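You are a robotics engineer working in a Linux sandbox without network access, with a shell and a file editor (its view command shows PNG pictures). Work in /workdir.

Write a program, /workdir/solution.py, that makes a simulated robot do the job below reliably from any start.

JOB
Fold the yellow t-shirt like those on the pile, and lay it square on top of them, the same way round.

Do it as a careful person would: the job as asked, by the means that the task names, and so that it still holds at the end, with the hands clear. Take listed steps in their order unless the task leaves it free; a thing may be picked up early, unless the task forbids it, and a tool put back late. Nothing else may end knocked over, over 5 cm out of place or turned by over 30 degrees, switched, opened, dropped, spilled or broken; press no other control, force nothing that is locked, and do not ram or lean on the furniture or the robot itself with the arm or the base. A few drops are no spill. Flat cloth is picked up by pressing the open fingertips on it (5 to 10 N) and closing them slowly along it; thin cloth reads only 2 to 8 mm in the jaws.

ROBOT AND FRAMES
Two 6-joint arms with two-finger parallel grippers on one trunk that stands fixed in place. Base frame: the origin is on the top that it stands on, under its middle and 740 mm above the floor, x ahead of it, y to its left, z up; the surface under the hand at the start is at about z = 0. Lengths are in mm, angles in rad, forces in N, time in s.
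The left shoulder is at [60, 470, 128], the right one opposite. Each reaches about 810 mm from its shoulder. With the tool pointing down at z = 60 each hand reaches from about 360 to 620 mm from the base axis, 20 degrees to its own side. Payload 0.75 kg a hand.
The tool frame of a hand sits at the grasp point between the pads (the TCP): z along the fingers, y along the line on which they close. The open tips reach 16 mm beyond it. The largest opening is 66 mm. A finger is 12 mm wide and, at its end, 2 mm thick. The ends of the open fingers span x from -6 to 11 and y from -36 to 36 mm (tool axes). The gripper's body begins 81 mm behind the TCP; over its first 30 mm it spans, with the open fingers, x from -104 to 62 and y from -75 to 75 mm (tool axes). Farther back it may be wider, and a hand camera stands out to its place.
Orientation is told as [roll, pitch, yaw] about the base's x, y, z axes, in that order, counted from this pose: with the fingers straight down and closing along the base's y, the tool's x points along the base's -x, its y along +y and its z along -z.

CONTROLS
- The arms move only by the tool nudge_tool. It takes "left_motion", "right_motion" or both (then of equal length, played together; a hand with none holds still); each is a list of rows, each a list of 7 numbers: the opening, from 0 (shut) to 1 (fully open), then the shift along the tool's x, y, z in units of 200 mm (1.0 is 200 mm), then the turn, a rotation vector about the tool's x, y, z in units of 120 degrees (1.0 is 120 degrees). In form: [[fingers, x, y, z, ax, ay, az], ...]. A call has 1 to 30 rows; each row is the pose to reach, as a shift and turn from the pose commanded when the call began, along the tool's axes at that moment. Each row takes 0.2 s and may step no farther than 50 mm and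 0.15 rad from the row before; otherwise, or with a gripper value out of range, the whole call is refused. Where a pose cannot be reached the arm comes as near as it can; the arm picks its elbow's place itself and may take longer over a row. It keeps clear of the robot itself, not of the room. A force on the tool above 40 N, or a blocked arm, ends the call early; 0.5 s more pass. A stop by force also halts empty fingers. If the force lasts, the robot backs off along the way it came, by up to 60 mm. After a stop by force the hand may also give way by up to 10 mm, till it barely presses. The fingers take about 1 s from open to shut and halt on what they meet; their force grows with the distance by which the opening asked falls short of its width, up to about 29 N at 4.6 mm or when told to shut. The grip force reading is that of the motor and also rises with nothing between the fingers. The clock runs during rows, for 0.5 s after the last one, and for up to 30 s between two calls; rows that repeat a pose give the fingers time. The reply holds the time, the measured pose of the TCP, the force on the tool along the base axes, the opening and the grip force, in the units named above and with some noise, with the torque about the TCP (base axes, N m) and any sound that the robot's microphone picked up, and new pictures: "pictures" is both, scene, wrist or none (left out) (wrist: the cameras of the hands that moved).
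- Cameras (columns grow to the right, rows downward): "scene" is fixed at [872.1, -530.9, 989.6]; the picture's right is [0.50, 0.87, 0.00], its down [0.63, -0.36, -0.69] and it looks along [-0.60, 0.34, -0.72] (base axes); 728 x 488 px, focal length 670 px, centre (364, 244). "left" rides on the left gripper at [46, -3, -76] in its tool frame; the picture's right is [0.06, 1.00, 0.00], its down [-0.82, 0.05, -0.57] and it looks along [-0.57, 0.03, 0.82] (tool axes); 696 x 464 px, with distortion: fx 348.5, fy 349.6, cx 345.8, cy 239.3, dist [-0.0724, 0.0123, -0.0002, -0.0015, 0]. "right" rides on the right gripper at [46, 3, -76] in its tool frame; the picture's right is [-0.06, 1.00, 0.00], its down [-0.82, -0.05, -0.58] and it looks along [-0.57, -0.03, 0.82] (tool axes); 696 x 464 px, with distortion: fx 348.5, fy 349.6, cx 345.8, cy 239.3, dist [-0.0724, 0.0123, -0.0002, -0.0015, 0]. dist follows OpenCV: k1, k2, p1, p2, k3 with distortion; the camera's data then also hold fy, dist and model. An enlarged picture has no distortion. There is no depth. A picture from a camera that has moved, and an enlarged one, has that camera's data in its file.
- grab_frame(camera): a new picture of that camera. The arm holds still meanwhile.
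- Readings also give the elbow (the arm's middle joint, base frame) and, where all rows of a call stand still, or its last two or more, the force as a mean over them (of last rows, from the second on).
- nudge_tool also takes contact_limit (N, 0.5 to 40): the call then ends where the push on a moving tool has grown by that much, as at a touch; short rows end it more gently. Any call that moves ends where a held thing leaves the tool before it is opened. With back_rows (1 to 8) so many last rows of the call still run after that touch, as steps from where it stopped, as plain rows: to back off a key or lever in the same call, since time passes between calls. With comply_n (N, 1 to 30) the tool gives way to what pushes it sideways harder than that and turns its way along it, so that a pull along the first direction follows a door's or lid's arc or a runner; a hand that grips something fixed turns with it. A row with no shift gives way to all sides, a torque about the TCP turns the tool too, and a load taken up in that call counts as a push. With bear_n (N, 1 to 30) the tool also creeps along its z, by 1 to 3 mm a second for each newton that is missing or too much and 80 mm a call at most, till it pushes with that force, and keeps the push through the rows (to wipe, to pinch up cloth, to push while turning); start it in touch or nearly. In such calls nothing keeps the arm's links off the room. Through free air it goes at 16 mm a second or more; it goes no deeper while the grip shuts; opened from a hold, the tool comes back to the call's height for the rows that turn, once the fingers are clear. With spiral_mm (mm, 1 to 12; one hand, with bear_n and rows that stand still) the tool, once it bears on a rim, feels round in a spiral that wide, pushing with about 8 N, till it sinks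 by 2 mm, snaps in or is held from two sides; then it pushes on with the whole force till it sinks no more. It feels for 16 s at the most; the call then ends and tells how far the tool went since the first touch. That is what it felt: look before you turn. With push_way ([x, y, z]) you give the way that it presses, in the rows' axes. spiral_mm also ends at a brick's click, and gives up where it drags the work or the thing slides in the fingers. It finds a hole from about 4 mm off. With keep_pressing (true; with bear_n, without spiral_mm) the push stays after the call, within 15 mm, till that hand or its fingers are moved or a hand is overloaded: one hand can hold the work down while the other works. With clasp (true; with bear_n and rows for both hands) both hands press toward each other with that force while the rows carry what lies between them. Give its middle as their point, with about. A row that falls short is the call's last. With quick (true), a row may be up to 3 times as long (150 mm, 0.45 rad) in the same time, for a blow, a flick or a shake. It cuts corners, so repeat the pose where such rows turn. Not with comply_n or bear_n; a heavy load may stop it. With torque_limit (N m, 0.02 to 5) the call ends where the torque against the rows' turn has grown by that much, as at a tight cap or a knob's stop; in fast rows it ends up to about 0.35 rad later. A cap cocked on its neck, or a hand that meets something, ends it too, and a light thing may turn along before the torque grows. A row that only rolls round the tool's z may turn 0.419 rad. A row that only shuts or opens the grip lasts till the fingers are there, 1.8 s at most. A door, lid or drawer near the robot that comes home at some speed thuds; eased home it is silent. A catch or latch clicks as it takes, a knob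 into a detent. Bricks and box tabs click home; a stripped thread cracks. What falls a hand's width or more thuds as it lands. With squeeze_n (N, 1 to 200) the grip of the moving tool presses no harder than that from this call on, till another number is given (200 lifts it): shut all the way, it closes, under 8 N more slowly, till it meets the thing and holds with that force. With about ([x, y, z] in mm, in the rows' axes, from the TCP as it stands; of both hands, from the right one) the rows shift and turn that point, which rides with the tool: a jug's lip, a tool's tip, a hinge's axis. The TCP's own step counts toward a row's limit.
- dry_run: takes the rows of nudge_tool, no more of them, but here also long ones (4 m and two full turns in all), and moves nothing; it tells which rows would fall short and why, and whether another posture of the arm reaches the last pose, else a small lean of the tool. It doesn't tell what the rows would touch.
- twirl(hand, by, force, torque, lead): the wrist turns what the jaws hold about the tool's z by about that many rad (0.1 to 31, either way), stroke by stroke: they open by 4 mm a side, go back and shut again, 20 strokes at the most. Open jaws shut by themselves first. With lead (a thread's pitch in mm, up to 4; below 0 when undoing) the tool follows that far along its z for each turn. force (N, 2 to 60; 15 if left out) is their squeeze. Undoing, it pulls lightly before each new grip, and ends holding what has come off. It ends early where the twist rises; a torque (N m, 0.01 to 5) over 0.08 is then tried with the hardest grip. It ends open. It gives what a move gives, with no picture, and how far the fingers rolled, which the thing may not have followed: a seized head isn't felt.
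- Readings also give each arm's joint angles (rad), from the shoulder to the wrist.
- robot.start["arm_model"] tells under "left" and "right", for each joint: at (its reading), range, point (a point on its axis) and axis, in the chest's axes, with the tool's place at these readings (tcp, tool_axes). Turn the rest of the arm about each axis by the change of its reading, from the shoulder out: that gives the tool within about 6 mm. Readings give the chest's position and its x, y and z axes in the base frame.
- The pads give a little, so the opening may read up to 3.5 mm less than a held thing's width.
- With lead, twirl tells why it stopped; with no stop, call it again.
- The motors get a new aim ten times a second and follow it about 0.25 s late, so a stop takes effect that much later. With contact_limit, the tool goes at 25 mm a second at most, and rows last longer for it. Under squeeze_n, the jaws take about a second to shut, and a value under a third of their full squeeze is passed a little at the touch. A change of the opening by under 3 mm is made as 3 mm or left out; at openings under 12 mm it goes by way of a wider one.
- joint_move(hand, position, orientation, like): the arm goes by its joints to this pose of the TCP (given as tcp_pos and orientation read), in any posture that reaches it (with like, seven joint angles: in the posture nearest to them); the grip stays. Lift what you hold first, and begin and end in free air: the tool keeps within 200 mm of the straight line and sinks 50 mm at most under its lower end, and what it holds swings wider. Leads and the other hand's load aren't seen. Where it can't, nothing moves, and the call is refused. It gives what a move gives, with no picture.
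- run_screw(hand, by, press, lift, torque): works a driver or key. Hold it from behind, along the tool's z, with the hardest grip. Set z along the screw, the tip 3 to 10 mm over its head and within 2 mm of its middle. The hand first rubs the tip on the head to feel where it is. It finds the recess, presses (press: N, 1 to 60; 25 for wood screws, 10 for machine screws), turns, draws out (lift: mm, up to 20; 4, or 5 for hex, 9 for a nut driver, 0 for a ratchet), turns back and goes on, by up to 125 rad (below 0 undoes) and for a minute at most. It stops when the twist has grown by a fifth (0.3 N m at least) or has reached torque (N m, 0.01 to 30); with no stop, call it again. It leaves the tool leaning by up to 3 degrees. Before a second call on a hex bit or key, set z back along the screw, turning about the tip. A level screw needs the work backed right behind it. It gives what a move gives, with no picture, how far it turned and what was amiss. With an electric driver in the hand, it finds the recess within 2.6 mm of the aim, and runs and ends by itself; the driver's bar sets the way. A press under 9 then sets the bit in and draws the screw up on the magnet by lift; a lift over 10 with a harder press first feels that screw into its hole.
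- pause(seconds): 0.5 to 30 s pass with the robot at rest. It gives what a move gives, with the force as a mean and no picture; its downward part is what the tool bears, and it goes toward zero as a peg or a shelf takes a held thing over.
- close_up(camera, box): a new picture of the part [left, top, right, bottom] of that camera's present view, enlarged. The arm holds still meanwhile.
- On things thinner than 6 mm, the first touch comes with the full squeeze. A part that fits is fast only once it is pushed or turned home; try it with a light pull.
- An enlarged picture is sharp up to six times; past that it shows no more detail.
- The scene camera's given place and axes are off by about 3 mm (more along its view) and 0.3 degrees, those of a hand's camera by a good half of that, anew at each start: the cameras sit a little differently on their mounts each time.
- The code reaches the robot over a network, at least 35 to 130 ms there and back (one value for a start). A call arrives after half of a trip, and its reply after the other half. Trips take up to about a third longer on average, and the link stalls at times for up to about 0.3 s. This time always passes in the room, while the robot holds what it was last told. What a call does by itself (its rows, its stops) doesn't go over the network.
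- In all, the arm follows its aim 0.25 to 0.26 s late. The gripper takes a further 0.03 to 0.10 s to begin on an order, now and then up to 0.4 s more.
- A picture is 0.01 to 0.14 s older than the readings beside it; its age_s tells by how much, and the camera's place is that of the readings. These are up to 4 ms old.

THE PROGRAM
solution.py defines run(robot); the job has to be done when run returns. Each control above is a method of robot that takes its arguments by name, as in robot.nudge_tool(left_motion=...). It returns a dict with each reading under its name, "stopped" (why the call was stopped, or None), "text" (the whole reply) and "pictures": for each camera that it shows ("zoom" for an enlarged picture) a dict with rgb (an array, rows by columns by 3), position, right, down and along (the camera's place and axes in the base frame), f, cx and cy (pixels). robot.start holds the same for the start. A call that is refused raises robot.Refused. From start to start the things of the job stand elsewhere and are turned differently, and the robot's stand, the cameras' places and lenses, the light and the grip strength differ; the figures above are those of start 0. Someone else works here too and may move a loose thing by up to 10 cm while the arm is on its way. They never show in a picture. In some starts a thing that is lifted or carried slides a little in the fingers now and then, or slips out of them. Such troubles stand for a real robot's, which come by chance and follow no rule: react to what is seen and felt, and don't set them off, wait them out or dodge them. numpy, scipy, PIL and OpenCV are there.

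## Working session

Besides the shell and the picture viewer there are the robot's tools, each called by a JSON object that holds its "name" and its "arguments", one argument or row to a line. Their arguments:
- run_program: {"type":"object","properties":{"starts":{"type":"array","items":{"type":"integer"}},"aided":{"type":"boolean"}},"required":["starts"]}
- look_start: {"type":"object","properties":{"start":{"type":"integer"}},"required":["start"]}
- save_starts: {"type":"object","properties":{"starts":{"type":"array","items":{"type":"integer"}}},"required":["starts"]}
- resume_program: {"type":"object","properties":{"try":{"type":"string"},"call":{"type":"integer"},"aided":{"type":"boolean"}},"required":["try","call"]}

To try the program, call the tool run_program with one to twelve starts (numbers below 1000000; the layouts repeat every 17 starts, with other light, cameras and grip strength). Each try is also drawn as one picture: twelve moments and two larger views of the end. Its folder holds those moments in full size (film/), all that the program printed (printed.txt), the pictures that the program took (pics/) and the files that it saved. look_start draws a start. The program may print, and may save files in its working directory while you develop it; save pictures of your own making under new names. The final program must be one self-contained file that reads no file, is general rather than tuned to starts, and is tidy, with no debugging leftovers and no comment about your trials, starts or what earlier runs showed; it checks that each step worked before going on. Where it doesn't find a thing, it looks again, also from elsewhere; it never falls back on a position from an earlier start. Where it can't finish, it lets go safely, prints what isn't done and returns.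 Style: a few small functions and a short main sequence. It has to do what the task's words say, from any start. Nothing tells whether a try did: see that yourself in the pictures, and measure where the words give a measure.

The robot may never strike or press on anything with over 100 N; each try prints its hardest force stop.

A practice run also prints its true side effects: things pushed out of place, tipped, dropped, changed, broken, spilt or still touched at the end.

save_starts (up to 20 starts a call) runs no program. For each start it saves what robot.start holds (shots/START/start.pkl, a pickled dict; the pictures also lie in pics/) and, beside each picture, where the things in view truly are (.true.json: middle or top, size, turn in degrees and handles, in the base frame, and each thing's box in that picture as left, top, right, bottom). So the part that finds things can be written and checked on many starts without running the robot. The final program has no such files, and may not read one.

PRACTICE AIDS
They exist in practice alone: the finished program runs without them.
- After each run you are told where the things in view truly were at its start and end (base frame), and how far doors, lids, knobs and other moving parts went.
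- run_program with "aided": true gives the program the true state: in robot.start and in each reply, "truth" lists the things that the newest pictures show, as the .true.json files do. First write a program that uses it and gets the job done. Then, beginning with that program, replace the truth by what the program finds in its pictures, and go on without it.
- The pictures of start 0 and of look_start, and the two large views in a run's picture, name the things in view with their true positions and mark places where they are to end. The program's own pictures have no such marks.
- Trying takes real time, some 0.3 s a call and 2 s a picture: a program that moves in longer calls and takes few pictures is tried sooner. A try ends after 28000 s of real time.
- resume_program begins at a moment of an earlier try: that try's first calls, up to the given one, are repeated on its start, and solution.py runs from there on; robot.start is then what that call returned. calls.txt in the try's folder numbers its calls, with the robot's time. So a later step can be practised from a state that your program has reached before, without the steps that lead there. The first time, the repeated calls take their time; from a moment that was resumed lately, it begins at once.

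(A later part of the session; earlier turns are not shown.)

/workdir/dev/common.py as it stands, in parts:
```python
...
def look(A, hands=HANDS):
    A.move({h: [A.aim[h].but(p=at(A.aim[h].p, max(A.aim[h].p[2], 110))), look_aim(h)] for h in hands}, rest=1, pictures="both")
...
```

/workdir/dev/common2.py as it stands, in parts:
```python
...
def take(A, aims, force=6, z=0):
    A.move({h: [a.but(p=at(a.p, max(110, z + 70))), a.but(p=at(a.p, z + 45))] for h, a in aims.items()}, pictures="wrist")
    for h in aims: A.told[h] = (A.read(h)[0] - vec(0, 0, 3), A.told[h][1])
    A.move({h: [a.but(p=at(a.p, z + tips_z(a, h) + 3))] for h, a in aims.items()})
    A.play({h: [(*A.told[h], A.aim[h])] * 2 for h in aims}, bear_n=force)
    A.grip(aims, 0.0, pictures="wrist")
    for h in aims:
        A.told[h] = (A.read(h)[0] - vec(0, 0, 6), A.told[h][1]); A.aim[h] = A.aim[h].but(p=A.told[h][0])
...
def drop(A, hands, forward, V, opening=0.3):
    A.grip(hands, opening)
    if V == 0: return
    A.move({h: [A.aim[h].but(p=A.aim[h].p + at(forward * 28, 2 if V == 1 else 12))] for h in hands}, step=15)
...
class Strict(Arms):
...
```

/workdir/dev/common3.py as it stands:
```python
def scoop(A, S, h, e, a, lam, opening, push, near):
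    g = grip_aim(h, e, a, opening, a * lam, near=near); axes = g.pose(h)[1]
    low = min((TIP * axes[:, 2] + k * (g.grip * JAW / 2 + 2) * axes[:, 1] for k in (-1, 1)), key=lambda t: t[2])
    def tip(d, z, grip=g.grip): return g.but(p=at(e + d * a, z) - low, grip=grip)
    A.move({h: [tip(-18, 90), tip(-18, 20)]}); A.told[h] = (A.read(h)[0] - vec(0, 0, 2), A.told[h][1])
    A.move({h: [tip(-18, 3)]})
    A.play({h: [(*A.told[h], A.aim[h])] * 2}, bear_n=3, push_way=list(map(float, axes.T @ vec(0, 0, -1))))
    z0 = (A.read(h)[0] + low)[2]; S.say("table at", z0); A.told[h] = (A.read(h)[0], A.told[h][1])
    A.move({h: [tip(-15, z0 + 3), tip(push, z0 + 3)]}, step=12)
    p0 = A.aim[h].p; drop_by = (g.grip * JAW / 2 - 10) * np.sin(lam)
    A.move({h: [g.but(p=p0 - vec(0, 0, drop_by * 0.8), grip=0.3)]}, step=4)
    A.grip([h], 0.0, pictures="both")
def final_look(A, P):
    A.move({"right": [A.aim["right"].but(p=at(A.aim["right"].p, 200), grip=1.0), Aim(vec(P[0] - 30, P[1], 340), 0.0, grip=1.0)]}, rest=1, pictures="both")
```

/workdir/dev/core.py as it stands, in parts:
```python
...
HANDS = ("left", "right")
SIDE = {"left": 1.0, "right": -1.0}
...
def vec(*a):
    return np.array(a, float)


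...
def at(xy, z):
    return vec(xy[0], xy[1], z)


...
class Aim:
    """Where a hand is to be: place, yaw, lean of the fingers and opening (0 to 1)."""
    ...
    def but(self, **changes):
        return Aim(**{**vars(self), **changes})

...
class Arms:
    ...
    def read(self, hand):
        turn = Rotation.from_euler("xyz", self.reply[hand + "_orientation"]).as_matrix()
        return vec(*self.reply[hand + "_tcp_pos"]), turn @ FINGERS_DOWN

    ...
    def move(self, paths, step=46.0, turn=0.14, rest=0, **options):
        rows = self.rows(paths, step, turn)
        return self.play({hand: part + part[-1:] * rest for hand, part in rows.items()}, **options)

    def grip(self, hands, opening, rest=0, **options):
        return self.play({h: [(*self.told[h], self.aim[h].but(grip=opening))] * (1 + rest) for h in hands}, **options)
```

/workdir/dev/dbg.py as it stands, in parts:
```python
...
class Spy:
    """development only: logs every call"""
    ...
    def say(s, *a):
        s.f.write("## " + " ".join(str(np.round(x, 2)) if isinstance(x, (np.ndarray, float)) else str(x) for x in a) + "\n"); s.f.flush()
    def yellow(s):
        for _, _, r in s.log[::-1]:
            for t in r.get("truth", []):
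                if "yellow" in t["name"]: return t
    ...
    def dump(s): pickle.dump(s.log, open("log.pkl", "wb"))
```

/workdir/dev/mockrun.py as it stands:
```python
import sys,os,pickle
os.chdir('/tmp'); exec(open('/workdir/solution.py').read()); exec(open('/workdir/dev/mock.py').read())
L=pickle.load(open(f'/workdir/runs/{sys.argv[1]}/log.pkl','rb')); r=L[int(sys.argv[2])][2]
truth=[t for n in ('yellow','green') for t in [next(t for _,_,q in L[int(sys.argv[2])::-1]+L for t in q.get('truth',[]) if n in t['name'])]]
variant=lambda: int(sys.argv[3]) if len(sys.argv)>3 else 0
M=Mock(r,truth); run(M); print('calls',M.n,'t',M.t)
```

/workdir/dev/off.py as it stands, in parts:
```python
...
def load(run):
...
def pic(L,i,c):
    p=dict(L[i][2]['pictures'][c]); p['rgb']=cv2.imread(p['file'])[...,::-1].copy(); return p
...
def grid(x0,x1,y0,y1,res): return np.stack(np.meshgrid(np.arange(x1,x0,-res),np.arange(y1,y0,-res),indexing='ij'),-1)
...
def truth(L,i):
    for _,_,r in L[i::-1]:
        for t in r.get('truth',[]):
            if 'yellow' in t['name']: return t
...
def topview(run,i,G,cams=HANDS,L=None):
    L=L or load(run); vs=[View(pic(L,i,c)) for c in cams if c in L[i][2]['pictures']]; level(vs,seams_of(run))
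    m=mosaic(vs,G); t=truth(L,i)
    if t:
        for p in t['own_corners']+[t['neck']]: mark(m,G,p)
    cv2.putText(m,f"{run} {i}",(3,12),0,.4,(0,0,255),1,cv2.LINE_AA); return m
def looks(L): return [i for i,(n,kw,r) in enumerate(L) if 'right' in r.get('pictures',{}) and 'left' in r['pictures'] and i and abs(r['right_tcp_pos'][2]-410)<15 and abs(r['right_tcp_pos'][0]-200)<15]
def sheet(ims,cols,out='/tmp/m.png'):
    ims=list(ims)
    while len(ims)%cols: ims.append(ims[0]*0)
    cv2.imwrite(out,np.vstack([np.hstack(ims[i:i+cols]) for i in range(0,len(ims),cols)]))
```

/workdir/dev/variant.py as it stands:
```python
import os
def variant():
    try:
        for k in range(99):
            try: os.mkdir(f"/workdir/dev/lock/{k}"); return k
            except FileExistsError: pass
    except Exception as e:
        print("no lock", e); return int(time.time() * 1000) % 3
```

View /tmp/m.png

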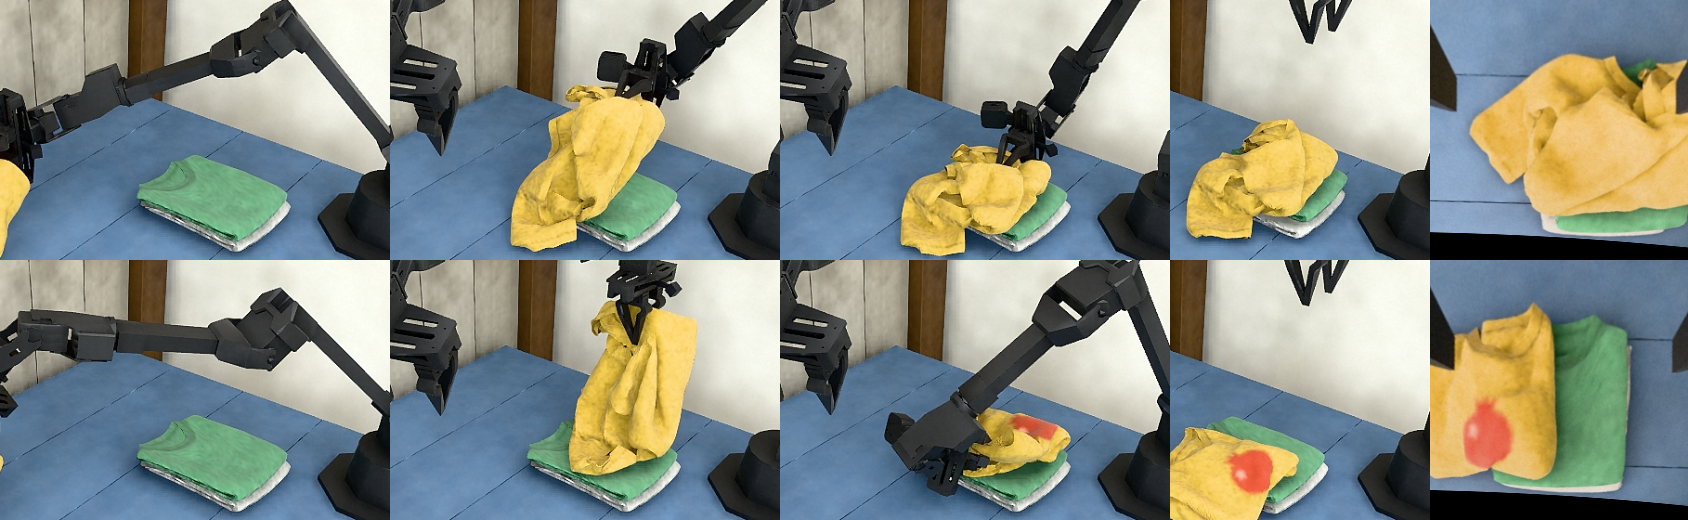

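```bash
cd /workdir/dev
cat > e13.py <<'E'
def run(robot):
    S = Spy(robot); A = Strict(S)
    try:
        P = vec(321, -335)
        ends = {"left": vec(404, 128), "right": vec(414, -30)}
        take(A, {h: Aim(at(p, 16), -1.57 * SIDE[h], vec(0, -0.6 * SIDE[h]), 0.8) for h, p in ends.items()}, z=5)
        def both(x, z): return {h: A.aim[h].but(p=vec(x, 82 * SIDE[h], z)) for h in HANDS}
        def path(*st): return {h: [s[h] for s in st] for h in HANDS}
        A.move(path({h: A.aim[h].but(p=A.aim[h].p + vec(30, 0, 130)) for h in HANDS}, both(440, 260), both(280, 260)), step=30, rest=3, pictures="both")
        A.move(path(both(290, 215), both(430, 90), both(490, 34)), step=20, pictures="both")
        drop(A, HANDS, vec(1, 0), 1, 0.6)
        A.move({h: [A.aim[h].but(p=A.aim[h].p + vec(0, 40 * SIDE[h], 70))] for h in HANDS}); look(A)
        h = "right"; neck = vec(*S.yellow()["neck"])[:2]; S.say(neck)
        scoop(A, S, h, neck, vec(1, 0), 0.6, 1.0, 55, 1.5); g = A.aim[h]
        def over(x, z, lean=0.0): return Aim(vec(x, P[1], z), g.yaw, vec(lean, 0))
        A.move({h: [g.but(p=g.p + vec(30, 0, 110), lean=vec(0.3, 0)), g.but(p=g.p + vec(60, 0, 250), lean=vec(0, 0))]}, step=30, pictures="both")
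        A.move({h: [over(225, 270)], "left": [Aim(vec(330, 60, 300), -1.4, vec(0, -0.4), 1.0)]}, step=30, rest=2, pictures="both")
        A.move({h: [over(225, 225), over(330, 130, -0.3), over(385, 66, -0.7)]}, step=20, pictures="both")
        A.grip([h], 0.7); A.move({h: [over(450, 75, -0.7).but(grip=0.7)]}, step=15)
        final_look(A, P - vec(40, 0))
    finally: S.dump()
E
./b.sh core.py dbg.py variant.py common.py common2.py common3.py e13.py; python3 mockrun.py 012_start9 26 0
```

```text
built
call 14 right q2 3 [639.  41.  44.] [0.83, 1.24, 0.52, -1.14, 0.45, 0.08]
call 14 right low 3 [639.  41.  44.] [0.83, 1.24, 0.52, -1.14, 0.45, 0.08]
call 14 right jump 6 [653.  41.  44.] [0.74, 1.23, 0.67, -2.51, 0.21, 1.59]
call 15 right q2 0 [667.  41.  41.] [0.7, 1.32, 0.52, 3.14, 0.16, 2.27]
call 15 right low 0 [667.  41.  41.] [0.7, 1.32, 0.52, 3.14, 0.16, 2.27]
call 16 right q2 0 [667.  41.  34.] [0.7, 1.34, 0.5, 3.14, 0.15, 2.27]
call 16 right low 0 [667.  41.  34.] [0.7, 1.34, 0.5, 3.14, 0.15, 2.27]
call 17 right q2 0 [675.  41.  62.] [0.69, 1.34, 0.43, -3.14, 0.12, 2.26]
call 17 right jump 0 [675.  41.  62.] [0.69, 1.34, 0.43, -3.14, 0.12, 2.26]
call 17 right low 0 [675.  41.  62.] [0.69, 1.34, 0.43, -3.14, 0.12, 2.26]
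call 17 right span 1 [682.  41.  89.]
call 18 right span 0 [703.  23. 283.]
call 18 right jump 2 [678.   4. 283.] [0.65, 0.96, 0.53, -0.0, 0.06, -0.92]
calls 22 t 46.800000000000125
```

{"name": "resume_program", "arguments": {
  "try": "012_start9",
  "call": 74,
  "aided": true
}}

```text
start 9: the program ran to its end; ended at 268 s after 22 calls; force stops 0; side effects: none; picture: runs/018_start9/film.png
truly, at the start (base frame, mm): yellow t-shirt middle [260.0, 65.0, 22.0], its own corners (two of the hem, then the upper outer ends) [[217.0, 30.0, 3.0], [263.0, 72.0, 2.0], [308.0, 14.0, 1.0], [189.0, 166.0, 2.0]], the middle of its top edge [296.0, 111.0, 2.0], 22% lying open; folded green t-shirt middle [321.0, -335.0, 31.0], turned -89.0 degrees; folded white t-shirt middle [320.0, -343.0, 10.0], turned -91.0 degrees
truly, at the end (base frame, mm): yellow t-shirt middle [321.0, -308.0, 55.0], its own corners (two of the hem, then the upper outer ends) [[198.0, -195.0, 2.0], [316.0, -163.0, 9.0], [363.0, -331.0, 56.0], [374.0, -334.0, 61.0]], the middle of its top edge [374.0, -336.0, 65.0], 27% lying open; folded green t-shirt middle [332.0, -336.0, 31.0], turned -88.0 degrees; folded white t-shirt middle [329.0, -343.0, 10.0], turned -91.0 degrees
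```

```bash
cd /workdir/dev; rm -f /tmp/m.png; cat > /tmp/a.py <<'E'
exec(open('/workdir/dev/off.py').read())
run='018_start9'; L=load(run); ii=[i for i in range(1,len(L)) if 'scene' in L[i][2]['pictures']]; print(ii,[truth(L,i)['top_z'] for i in ii],[(L[i][2]['left_finger_gap'],L[i][2]['right_finger_gap']) for i in ii])
ims=[cv2.resize(pic(L,i,'scene')['rgb'][40:440,60:660,::-1],(420,280),interpolation=cv2.INTER_AREA) for i in ii if i!=ii[3]]
ims.insert(3,topview(run,looks(L)[0],grid(230,566,-252,252,1.2),L=L))
sheet(ims,4)
E
python3 /tmp/a.py
```

```text
[5, 6, 10, 16, 17, 18, 19, 22] [261.0, 44.0, 41.0, 42.0, 278.0, 281.0, 119.0, 128.0] [(8.4, 6.6), (8.7, 6.9), (65.7, 65.7), (65.7, 6.9), (65.7, 6.6), (65.7, 6.6), (65.7, 6.3), (65.7, 65.7)]
```

View /tmp/m.png

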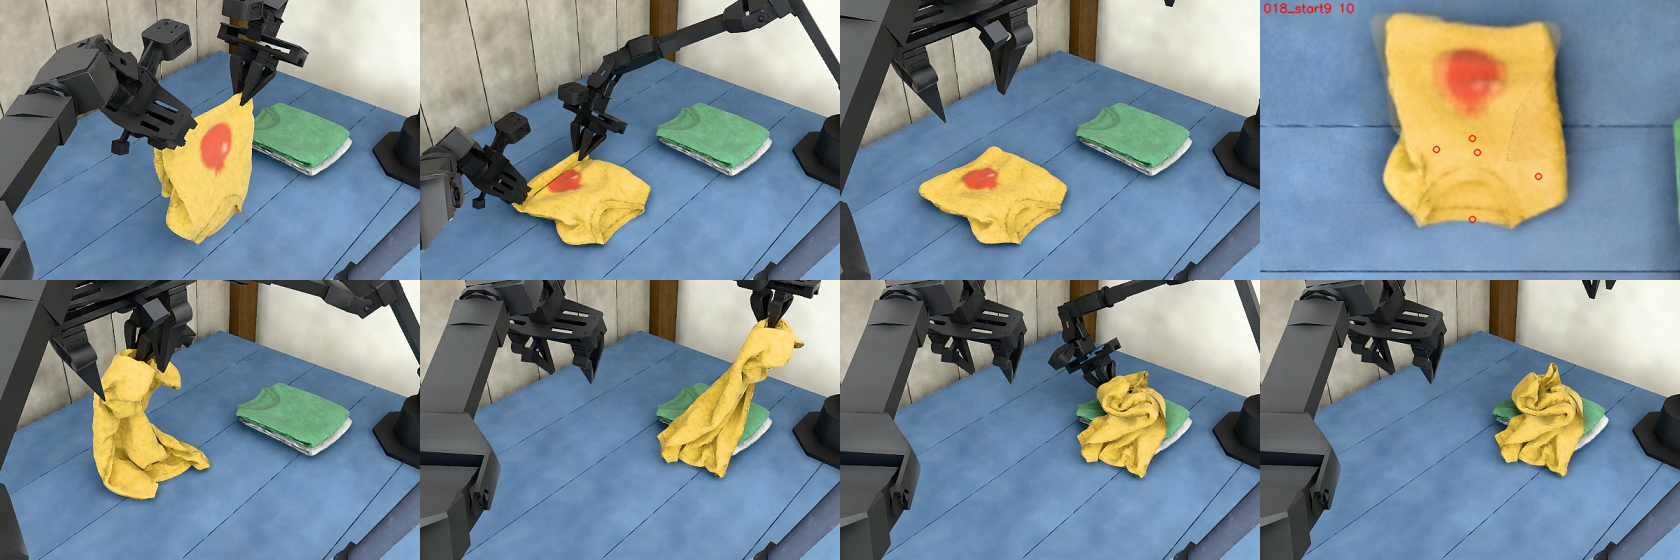

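```bash
cd /workdir; ls; ls dev; cat dev/core.py
```

```text
__pycache__
dev
pics
runs
shots
solution.py
start0
b.sh
common.py
common2.py
common3.py
core.py
dbg.py
e1.py
e10.py
e11.py
e12.py
e13.py
e2.py
e3.py
e4.py
e5.py
e6.py
e7.py
e8.py
e9.py
lg.sh
lib0.py
lock
mock.py
mockrun.py
mont.py
off.py
sc.py
t1.py
tops.py
tv.py
variant.py
vis0.py
vision.py
import cv2
import numpy as np
from scipy import ndimage, optimize
from scipy.spatial.transform import Rotation

HANDS = ("left", "right")
SIDE = {"left": 1.0, "right": -1.0}
FINGERS_DOWN = np.diag([-1.0, 1.0, -1.0])
UPPER_ARM, FOREARM, TOOL = 305.9, 300.0, 200.0
TIP = 16.0
JAW = 66.0


def vec(*a):
    return np.array(a, float)


def unit(v):
    return np.asarray(v, float) / (np.linalg.norm(v) + 1e-9)


def rot(v):
    return Rotation.from_rotvec(v).as_matrix()


def rotvec(m):
    return Rotation.from_matrix(m).as_rotvec()


def at(xy, z):
    return vec(xy[0], xy[1], z)


def angle(v):
    return np.arctan2(v[1], v[0])


def way(a):
    return vec(np.cos(a), np.sin(a))


def wrap(a, period=2 * np.pi):
    return (a + period / 2) % period - period / 2


def shoulder(hand):
    return vec(60, 470 * SIDE[hand], 128)


def heading(hand, p):
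    return angle(p[:2] - shoulder(hand)[:2])


def joints(hand, p, axes):
    """Joint angles for a tool pose, or None where the wrist is out of reach."""
    w = p - TOOL * axes[:, 2] - shoulder(hand)
    span = np.linalg.norm(w)
    if not 170 < span < 605:
        return None
    bend = np.arccos((span ** 2 - UPPER_ARM ** 2 - FOREARM ** 2) / (2 * UPPER_ARM * FOREARM))
    lean = np.arctan2(np.hypot(w[0], w[1]), w[2]) - np.arctan2(FOREARM * np.sin(bend), UPPER_ARM + FOREARM * np.cos(bend))
    m = (rot(vec(0, 0, angle(w))) @ rot(vec(0, lean + bend, 0))).T @ axes
    return vec(angle(w), lean - 0.197, bend + 0.197, np.arctan2(m[1, 2], m[0, 2]),
               np.arccos(np.clip(m[2, 2], -1, 1)), np.arctan2(m[2, 1], -m[2, 0]))


def reachable(hand, p, axes):
    q = joints(hand, p, axes)
    return q is not None and abs(q[0]) < 1.31 and q[1] < 1.19 and q[2] > 0.52 and q[4] < 2.12 and abs(q[5]) < 3.0


def tool_axes(yaw, lean):
    """Fingers down and turned by yaw, the tips then swung toward the level vector lean by its length."""
    return rot(vec(lean[1], -lean[0], 0)) @ rot(vec(0, 0, yaw)) @ FINGERS_DOWN


def eased(hand, p, yaw, lean):
    """The asked lean, with as little added as keeps the wrist off the trunk and brings p within reach."""
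    wrist = p - TOOL * tool_axes(yaw, lean)[:, 2] - shoulder(hand)
    lean = lean - vec(max(0.28 * abs(wrist[1]) - wrist[0], 0) / TOOL, 0)
    out = way(heading(hand, p))

    def fits(extra):
        q = joints(hand, p, tool_axes(yaw, lean + extra * out))
        return q is not None and q[2] > 0.52 and q[4] < 2.1

    if fits(0):
        return lean
    high = next((t for t in np.arange(0.1, 2.3, 0.1) if fits(t)), None)
    if high is None:
        d = p - shoulder(hand)
        return out * np.arctan2(np.hypot(d[0], d[1]), -d[2])
    low = high - 0.1
    for _ in range(5):
        mid = (low + high) / 2
        low, high = (low, mid) if fits(mid) else (mid, high)
    return lean + high * out


class Aim:
    """Where a hand is to be: place, yaw, lean of the fingers and opening (0 to 1)."""

    def __init__(self, p, yaw, lean=(0, 0), grip=0.0):
        self.p, self.yaw, self.lean, self.grip = np.array(p, float), yaw, np.array(lean, float), grip

    def but(self, **changes):
        return Aim(**{**vars(self), **changes})

    def toward(self, other, t):
        return Aim(**{k: v + t * (vars(other)[k] - v) for k, v in vars(self).items()})

    def pose(self, hand):
        return self.p, tool_axes(self.yaw, eased(hand, self.p, self.yaw, self.lean))


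class Arms:
    """Moves the hands along lists of aims and keeps track of what they were last told."""

    def __init__(self, robot):
        self.robot, self.reply = robot, robot.start
        self.aim, self.told = {}, {}
        for hand in HANDS:
            self.resync(hand, 1.0 if self.gap(hand) > 15 else 0.0)

    def gap(self, hand):
        return self.reply[hand + "_finger_gap"]

    def read(self, hand):
        turn = Rotation.from_euler("xyz", self.reply[hand + "_orientation"]).as_matrix()
        return vec(*self.reply[hand + "_tcp_pos"]), turn @ FINGERS_DOWN

    def resync(self, hand, grip):
        p, axes = self.told[hand] = self.read(hand)
        lean = unit(axes[:2, 2]) * np.arccos(np.clip(-axes[2, 2], -1, 1))
        upright = rot(vec(-lean[1], lean[0], 0)) @ axes
        yaw = heading(hand, p) + wrap(angle(-upright[:, 0]) - heading(hand, p))
        self.aim[hand] = Aim(p, yaw, lean, grip)

    def rows(self, paths, step, turn):
        """Cuts the paths into rows of even pace that both hands play together."""
        legs = max(len(path) for path in paths.values())
        dense = {hand: [(*self.told[hand], self.aim[hand])] for hand in paths}
        for k in range(legs):
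            ends = {h: (dense[h][-1][2], path[min(k, len(path) - 1)]) for h, path in paths.items()}
            n = int(max(np.linalg.norm(b.p - a.p) / 6 + (abs(b.yaw - a.yaw) + np.linalg.norm(b.lean - a.lean)) / 0.03 for a, b in ends.values())) + 1
            for hand, (a, b) in ends.items():
                dense[hand] += [(*c.pose(hand), c) for c in (a.toward(b, t) for t in np.arange(1, n + 1) / n)]
        cost = np.max([[max(np.linalg.norm(b[0] - a[0]) / step, np.linalg.norm(rotvec(a[1].T @ b[1])) / turn, 1e-4)
                        for a, b in zip(d, d[1:])] for d in dense.values()], axis=0)
        clock = np.r_[0, np.cumsum(cost)]
        count = int(np.ceil(clock[-1]))
        rows = {hand: [] for hand in paths}
        for s in np.interp(np.arange(1, count + 1) * clock[-1] / count, clock, np.arange(len(clock))):
            i = min(int(s), len(clock) - 2)
            for hand, d in dense.items():
                (p, axes, a), (q, later, b), t = d[i], d[i + 1], s - i
                rows[hand].append((p + t * (q - p), axes @ rot(t * rotvec(axes.T @ later)), a.toward(b, t)))
        return rows

    def play(self, rows, pictures="none", **options):
        """Sends the rows; False where a call was stopped or a hand fell short."""
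        count = len(next(iter(rows.values())))
        for i in range(0, count, 30):
            motions = {}
            for hand, part in rows.items():
                p0, axes0 = self.told[hand]
                motions[hand + "_motion"] = [
                    [float(np.clip(a.grip, 0, 1)), *map(float, axes0.T @ (p - p0) / 200), *map(float, rotvec(axes0.T @ axes) / np.radians(120))]
                    for p, axes, a in part[i:i + 30]]
            self.reply = self.robot.nudge_tool(**motions, pictures=pictures if i + 30 >= count else "none", **options)
            cut = bool(self.reply["stopped"]) or "out of reach" in self.reply["text"]
            for hand, part in rows.items():
                p, axes, self.aim[hand] = part[i:i + 30][-1]
                if cut:
                    self.resync(hand, self.aim[hand].grip)
                else:
                    self.told[hand] = (p + 0.3 * (self.read(hand)[0] - p), axes)
            if cut:
                return False
        return True

    def move(self, paths, step=46.0, turn=0.14, rest=0, **options):
        rows = self.rows(paths, step, turn)
        return self.play({hand: part + part[-1:] * rest for hand, part in rows.items()}, **options)

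    def grip(self, hands, opening, rest=0, **options):
        return self.play({h: [(*self.told[h], self.aim[h].but(grip=opening))] * (1 + rest) for h in hands}, **options)
```

```bash
cd /workdir/dev; cat vision.py dbg.py variant.py b.sh
```

```text
CELL = 2.0
GRID = np.stack(np.meshgrid(np.arange(40, 800, CELL), np.arange(-700, 660, CELL), indexing="ij"), -1)
YELLOW, RED, GREEN, TABLE, DARK = 1, 2, 3, 4, 5


def disc(radius):
    return cv2.getStructuringElement(cv2.MORPH_ELLIPSE, (2 * int(radius) + 1,) * 2)


def colours(rgb):
    """A colour class for each pixel (0: none of them)."""
    hue, sat, val = cv2.split(cv2.cvtColor(cv2.GaussianBlur(rgb, (0, 0), 0.7), cv2.COLOR_RGB2HSV))
    kind = np.zeros(hue.shape, np.uint8)
    kind[(hue > 90) & (hue < 125) & (sat > 35)] = TABLE
    kind[(hue > 48) & (hue < 86) & (sat > 55)] = GREEN
    kind[(hue > 13) & (hue < 35) & (sat > 85)] = YELLOW
    kind[((hue < 12) | (hue > 170)) & (sat > 110) & (val > 90)] = RED
    kind[val < 50] = DARK
    return kind


class View:
    """A picture with its camera."""

    def __init__(self, picture):
        self.rgb = np.ascontiguousarray(picture["rgb"], np.uint8)
        self.place = np.array(picture["position"], float)
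        self.axes = np.array([picture["right"], picture["down"], picture["along"]], float).T
        self.lens = np.array([[picture["f"], 0, picture["cx"]], [0, picture.get("fy", picture["f"]), picture["cy"]], [0, 0, 1]])
        self.dist = np.array(picture.get("dist", np.zeros(5)), float)
        self.kind = colours(self.rgb)
        self.slip = np.eye(3)

    def rays(self, pixels):
        flat = cv2.undistortPoints(np.asarray(pixels, float).reshape(-1, 1, 2), self.lens, self.dist)[:, 0]
        return np.c_[flat, np.ones(len(flat))] @ self.axes.T

    def ground(self, pixels, z=0.0):
        return land(self.place, self.rays(pixels), z)

    def pixels(self, points):
        d = (points - self.place) @ self.axes
        depth = np.maximum(d[..., 2], 1)
        x, y = d[..., 0] / depth, d[..., 1] / depth
        k1, k2, p1, p2, k3 = self.dist
        r2 = x * x + y * y
        s = 1 + r2 * (k1 + r2 * (k2 + r2 * k3))
        u = self.lens[0, 0] * (x * s + 2 * p1 * x * y + p2 * (r2 + 2 * x * x)) + self.lens[0, 2]
        v = self.lens[1, 1] * (y * s + 2 * p2 * x * y + p1 * (r2 + 2 * y * y)) + self.lens[1, 2]
        return np.where(r2 < 2.5, u, -9).astype(np.float32), v.astype(np.float32)

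    def plan(self, image, z, grid=GRID, how=cv2.INTER_NEAREST):
        """The image as seen from straight above, all of it taken to lie at height z."""
        return cv2.remap(image, *self.pixels(np.dstack([grid, np.full(grid.shape[:2], z)])), how)

    def seam_pixels(self):
        top = cv2.erode(cv2.morphologyEx((self.kind == TABLE).astype(np.uint8), cv2.MORPH_CLOSE, disc(2)), disc(5))
        grey = cv2.GaussianBlur(self.rgb[..., 2].astype(np.float32), (0, 0), 0.7)
        dip = cv2.morphologyEx(grey, cv2.MORPH_BLACKHAT, disc(3)) / (cv2.blur(grey, (15, 15)) + 1)
        rows, columns = np.nonzero((dip > 0.09) & (top > 0))
        return np.c_[columns, rows][::1 + len(rows) // 1500].astype(float)


def land(place, rays, z=0.0):
    return place[:2] + rays[:, :2] * ((z - place[2]) / np.minimum(rays[:, 2], -1e-3))[:, None]


def find_seams(view):
    """Offset and spacing of the joints between the table's boards, which run along y; None if none show."""
    pixels = view.seam_pixels()
    if len(pixels) < 60:
        return None
    x = view.ground(pixels)[:, 0]
    x = x[(x > 0) & (x < 700)]
    found = []
    for pitch in np.arange(100, 300, 0.5):
        count = np.bincount((x % pitch / pitch * 100).astype(int), minlength=100)
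        count = ndimage.gaussian_filter1d(count * 1.0, 300 / pitch, mode="wrap") / pitch
        found.append((count.max(), (count.argmax() + 0.5) * pitch / 100, pitch))
    return vec(*max(found)[1:])


def seam_rays(view):
    pixels = view.seam_pixels()
    if not len(pixels):
        return np.zeros((0, 3))
    rays = view.rays(pixels)
    rays /= np.linalg.norm(rays, axis=1)[:, None]
    return rays[rays[:, 2] < -0.45]


def seam_misfit(view, rays, fix, seams):
    turned = rays @ rot(fix[:3]).T
    return wrap(land(view.place + fix[3:], turned)[:, 0] - seams[0], seams[1]) * turned[:, 2] ** 2


def level(views, seams, loose=False):
    """Corrects hand cameras' poses till the seams lie where they belong; with loose, refines the seams too."""
    seen = [(v, r) for v, r in ((v, seam_rays(v)) for v in views) if len(r) > 60]
    if seams is None or not seen:
        return seams
    spread = vec(0.06, 0.06, 0.06, 4, 4, 4)
    slack = vec(6, 2.5) if loose else vec(1e-3, 1e-3)

    def lines(x):
        pitch = seams[1] + slack[1] * x[-1]
        return vec(seams[0] + slack[0] * x[-2] - round((400 - seams[0]) / seams[1]) * (pitch - seams[1]), pitch)

    def cost(x, scale):
        fits = [np.tanh(seam_misfit(v, r, fix * spread, lines(x)) / scale) * np.sqrt(600 / len(r))
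                for (v, r), fix in zip(seen, x[:-2].reshape(-1, 6))]
        return np.concatenate(fits + [x])

    steps = np.arange(-2.1, 2.2, 0.3) + 0.01
    x = np.concatenate([min((vec(0, b, c, 0, 0, 0) for b in steps for c in steps),
                            key=lambda f: np.sum(np.tanh(seam_misfit(v, r, f * spread, seams) / 10) ** 2) * 100 / len(r) + f @ f)
                        for v, r in seen] + [np.zeros(2)])
    for scale in (10, 4, 1.5):
        x = optimize.least_squares(cost, x, args=(scale,), max_nfev=15).x
    for (view, rays), fix in zip(seen, x[:-2].reshape(-1, 6) * spread):
        view.fit = (fix, np.mean(np.abs(seam_misfit(view, rays, fix, lines(x))) < 2))
        if view.fit[1] > 0.6:
            view.slip = rot(fix[:3])
            view.axes, view.place = view.slip @ view.axes, view.place + fix[3:]
    return lines(x)
import pickle, time
class Spy:
    """development only: logs every call"""
    def __init__(s, robot):
        s._r = robot; s.start = robot.start; s.Refused = robot.Refused; s.n = 0; s.log = []; s.f = open("log.txt", "w"); s.t0 = time.time(); s.last = robot.start
        s.rec("start", {}, robot.start)
    def say(s, *a):
        s.f.write("## " + " ".join(str(np.round(x, 2)) if isinstance(x, (np.ndarray, float)) else str(x) for x in a) + "\n"); s.f.flush()
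    def yellow(s):
        for _, _, r in s.log[::-1]:
            for t in r.get("truth", []):
                if "yellow" in t["name"]: return t
    def rec(s, name, kw, r):
        s.log.append((name, kw, {k: ({c: {a: b for a, b in p.items() if a != "rgb"} for c, p in v.items()} if k == "pictures" else v) for k, v in r.items()}))
        t = f"{s.n} {name[:5]} t={r.get('time_s', 0):.1f} w={time.time() - s.t0:.0f}"
        for h in HANDS:
            if h + "_motion" in kw: t += f" | {h[0]}{len(kw[h + '_motion'])} {np.round(r[h + '_tcp_pos']).astype(int).tolist()} F{np.round(r[h + '_wrist_force']).astype(int).tolist()} g{r[h + '_finger_gap']}/{r[h + '_grasp_force']:.0f}"
        t += "".join(f" {k}={v}" for k, v in kw.items() if not k.endswith("motion") and v != "none")
        ex = [l for l in r["text"].split("\n") if not l.startswith(("time_s", "left_", "right_", "chest", "left joints", "right joints"))]
        if ex and name != "close_up": t += " !! " + " / ".join(ex)[:260]
        for y in r.get("truth", []):
            if "yellow" in y["name"] and "own_corners" in y: t += f"\n      Y {np.array(y['own_corners'] + [y['neck']], int).tolist()} open {y['lies_open']} top {y['top_z']:.0f}"
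        s.f.write(t + "\n"); s.f.flush()
    def __getattr__(s, name):
        fn = getattr(s._r, name)
        def call(**kw):
            r = fn(**kw); s.n += 1; s.rec(name, kw, r); return r
        return call
    def dump(s): pickle.dump(s.log, open("log.pkl", "wb"))
import os
def variant():
    try:
        for k in range(99):
            try: os.mkdir(f"/workdir/dev/lock/{k}"); return k
            except FileExistsError: pass
    except Exception as e:
        print("no lock", e); return int(time.time() * 1000) % 3
#!/bin/bash
cd /workdir/dev; cat "$@" > ../solution.py; python3 -m py_compile ../solution.py && echo built
```

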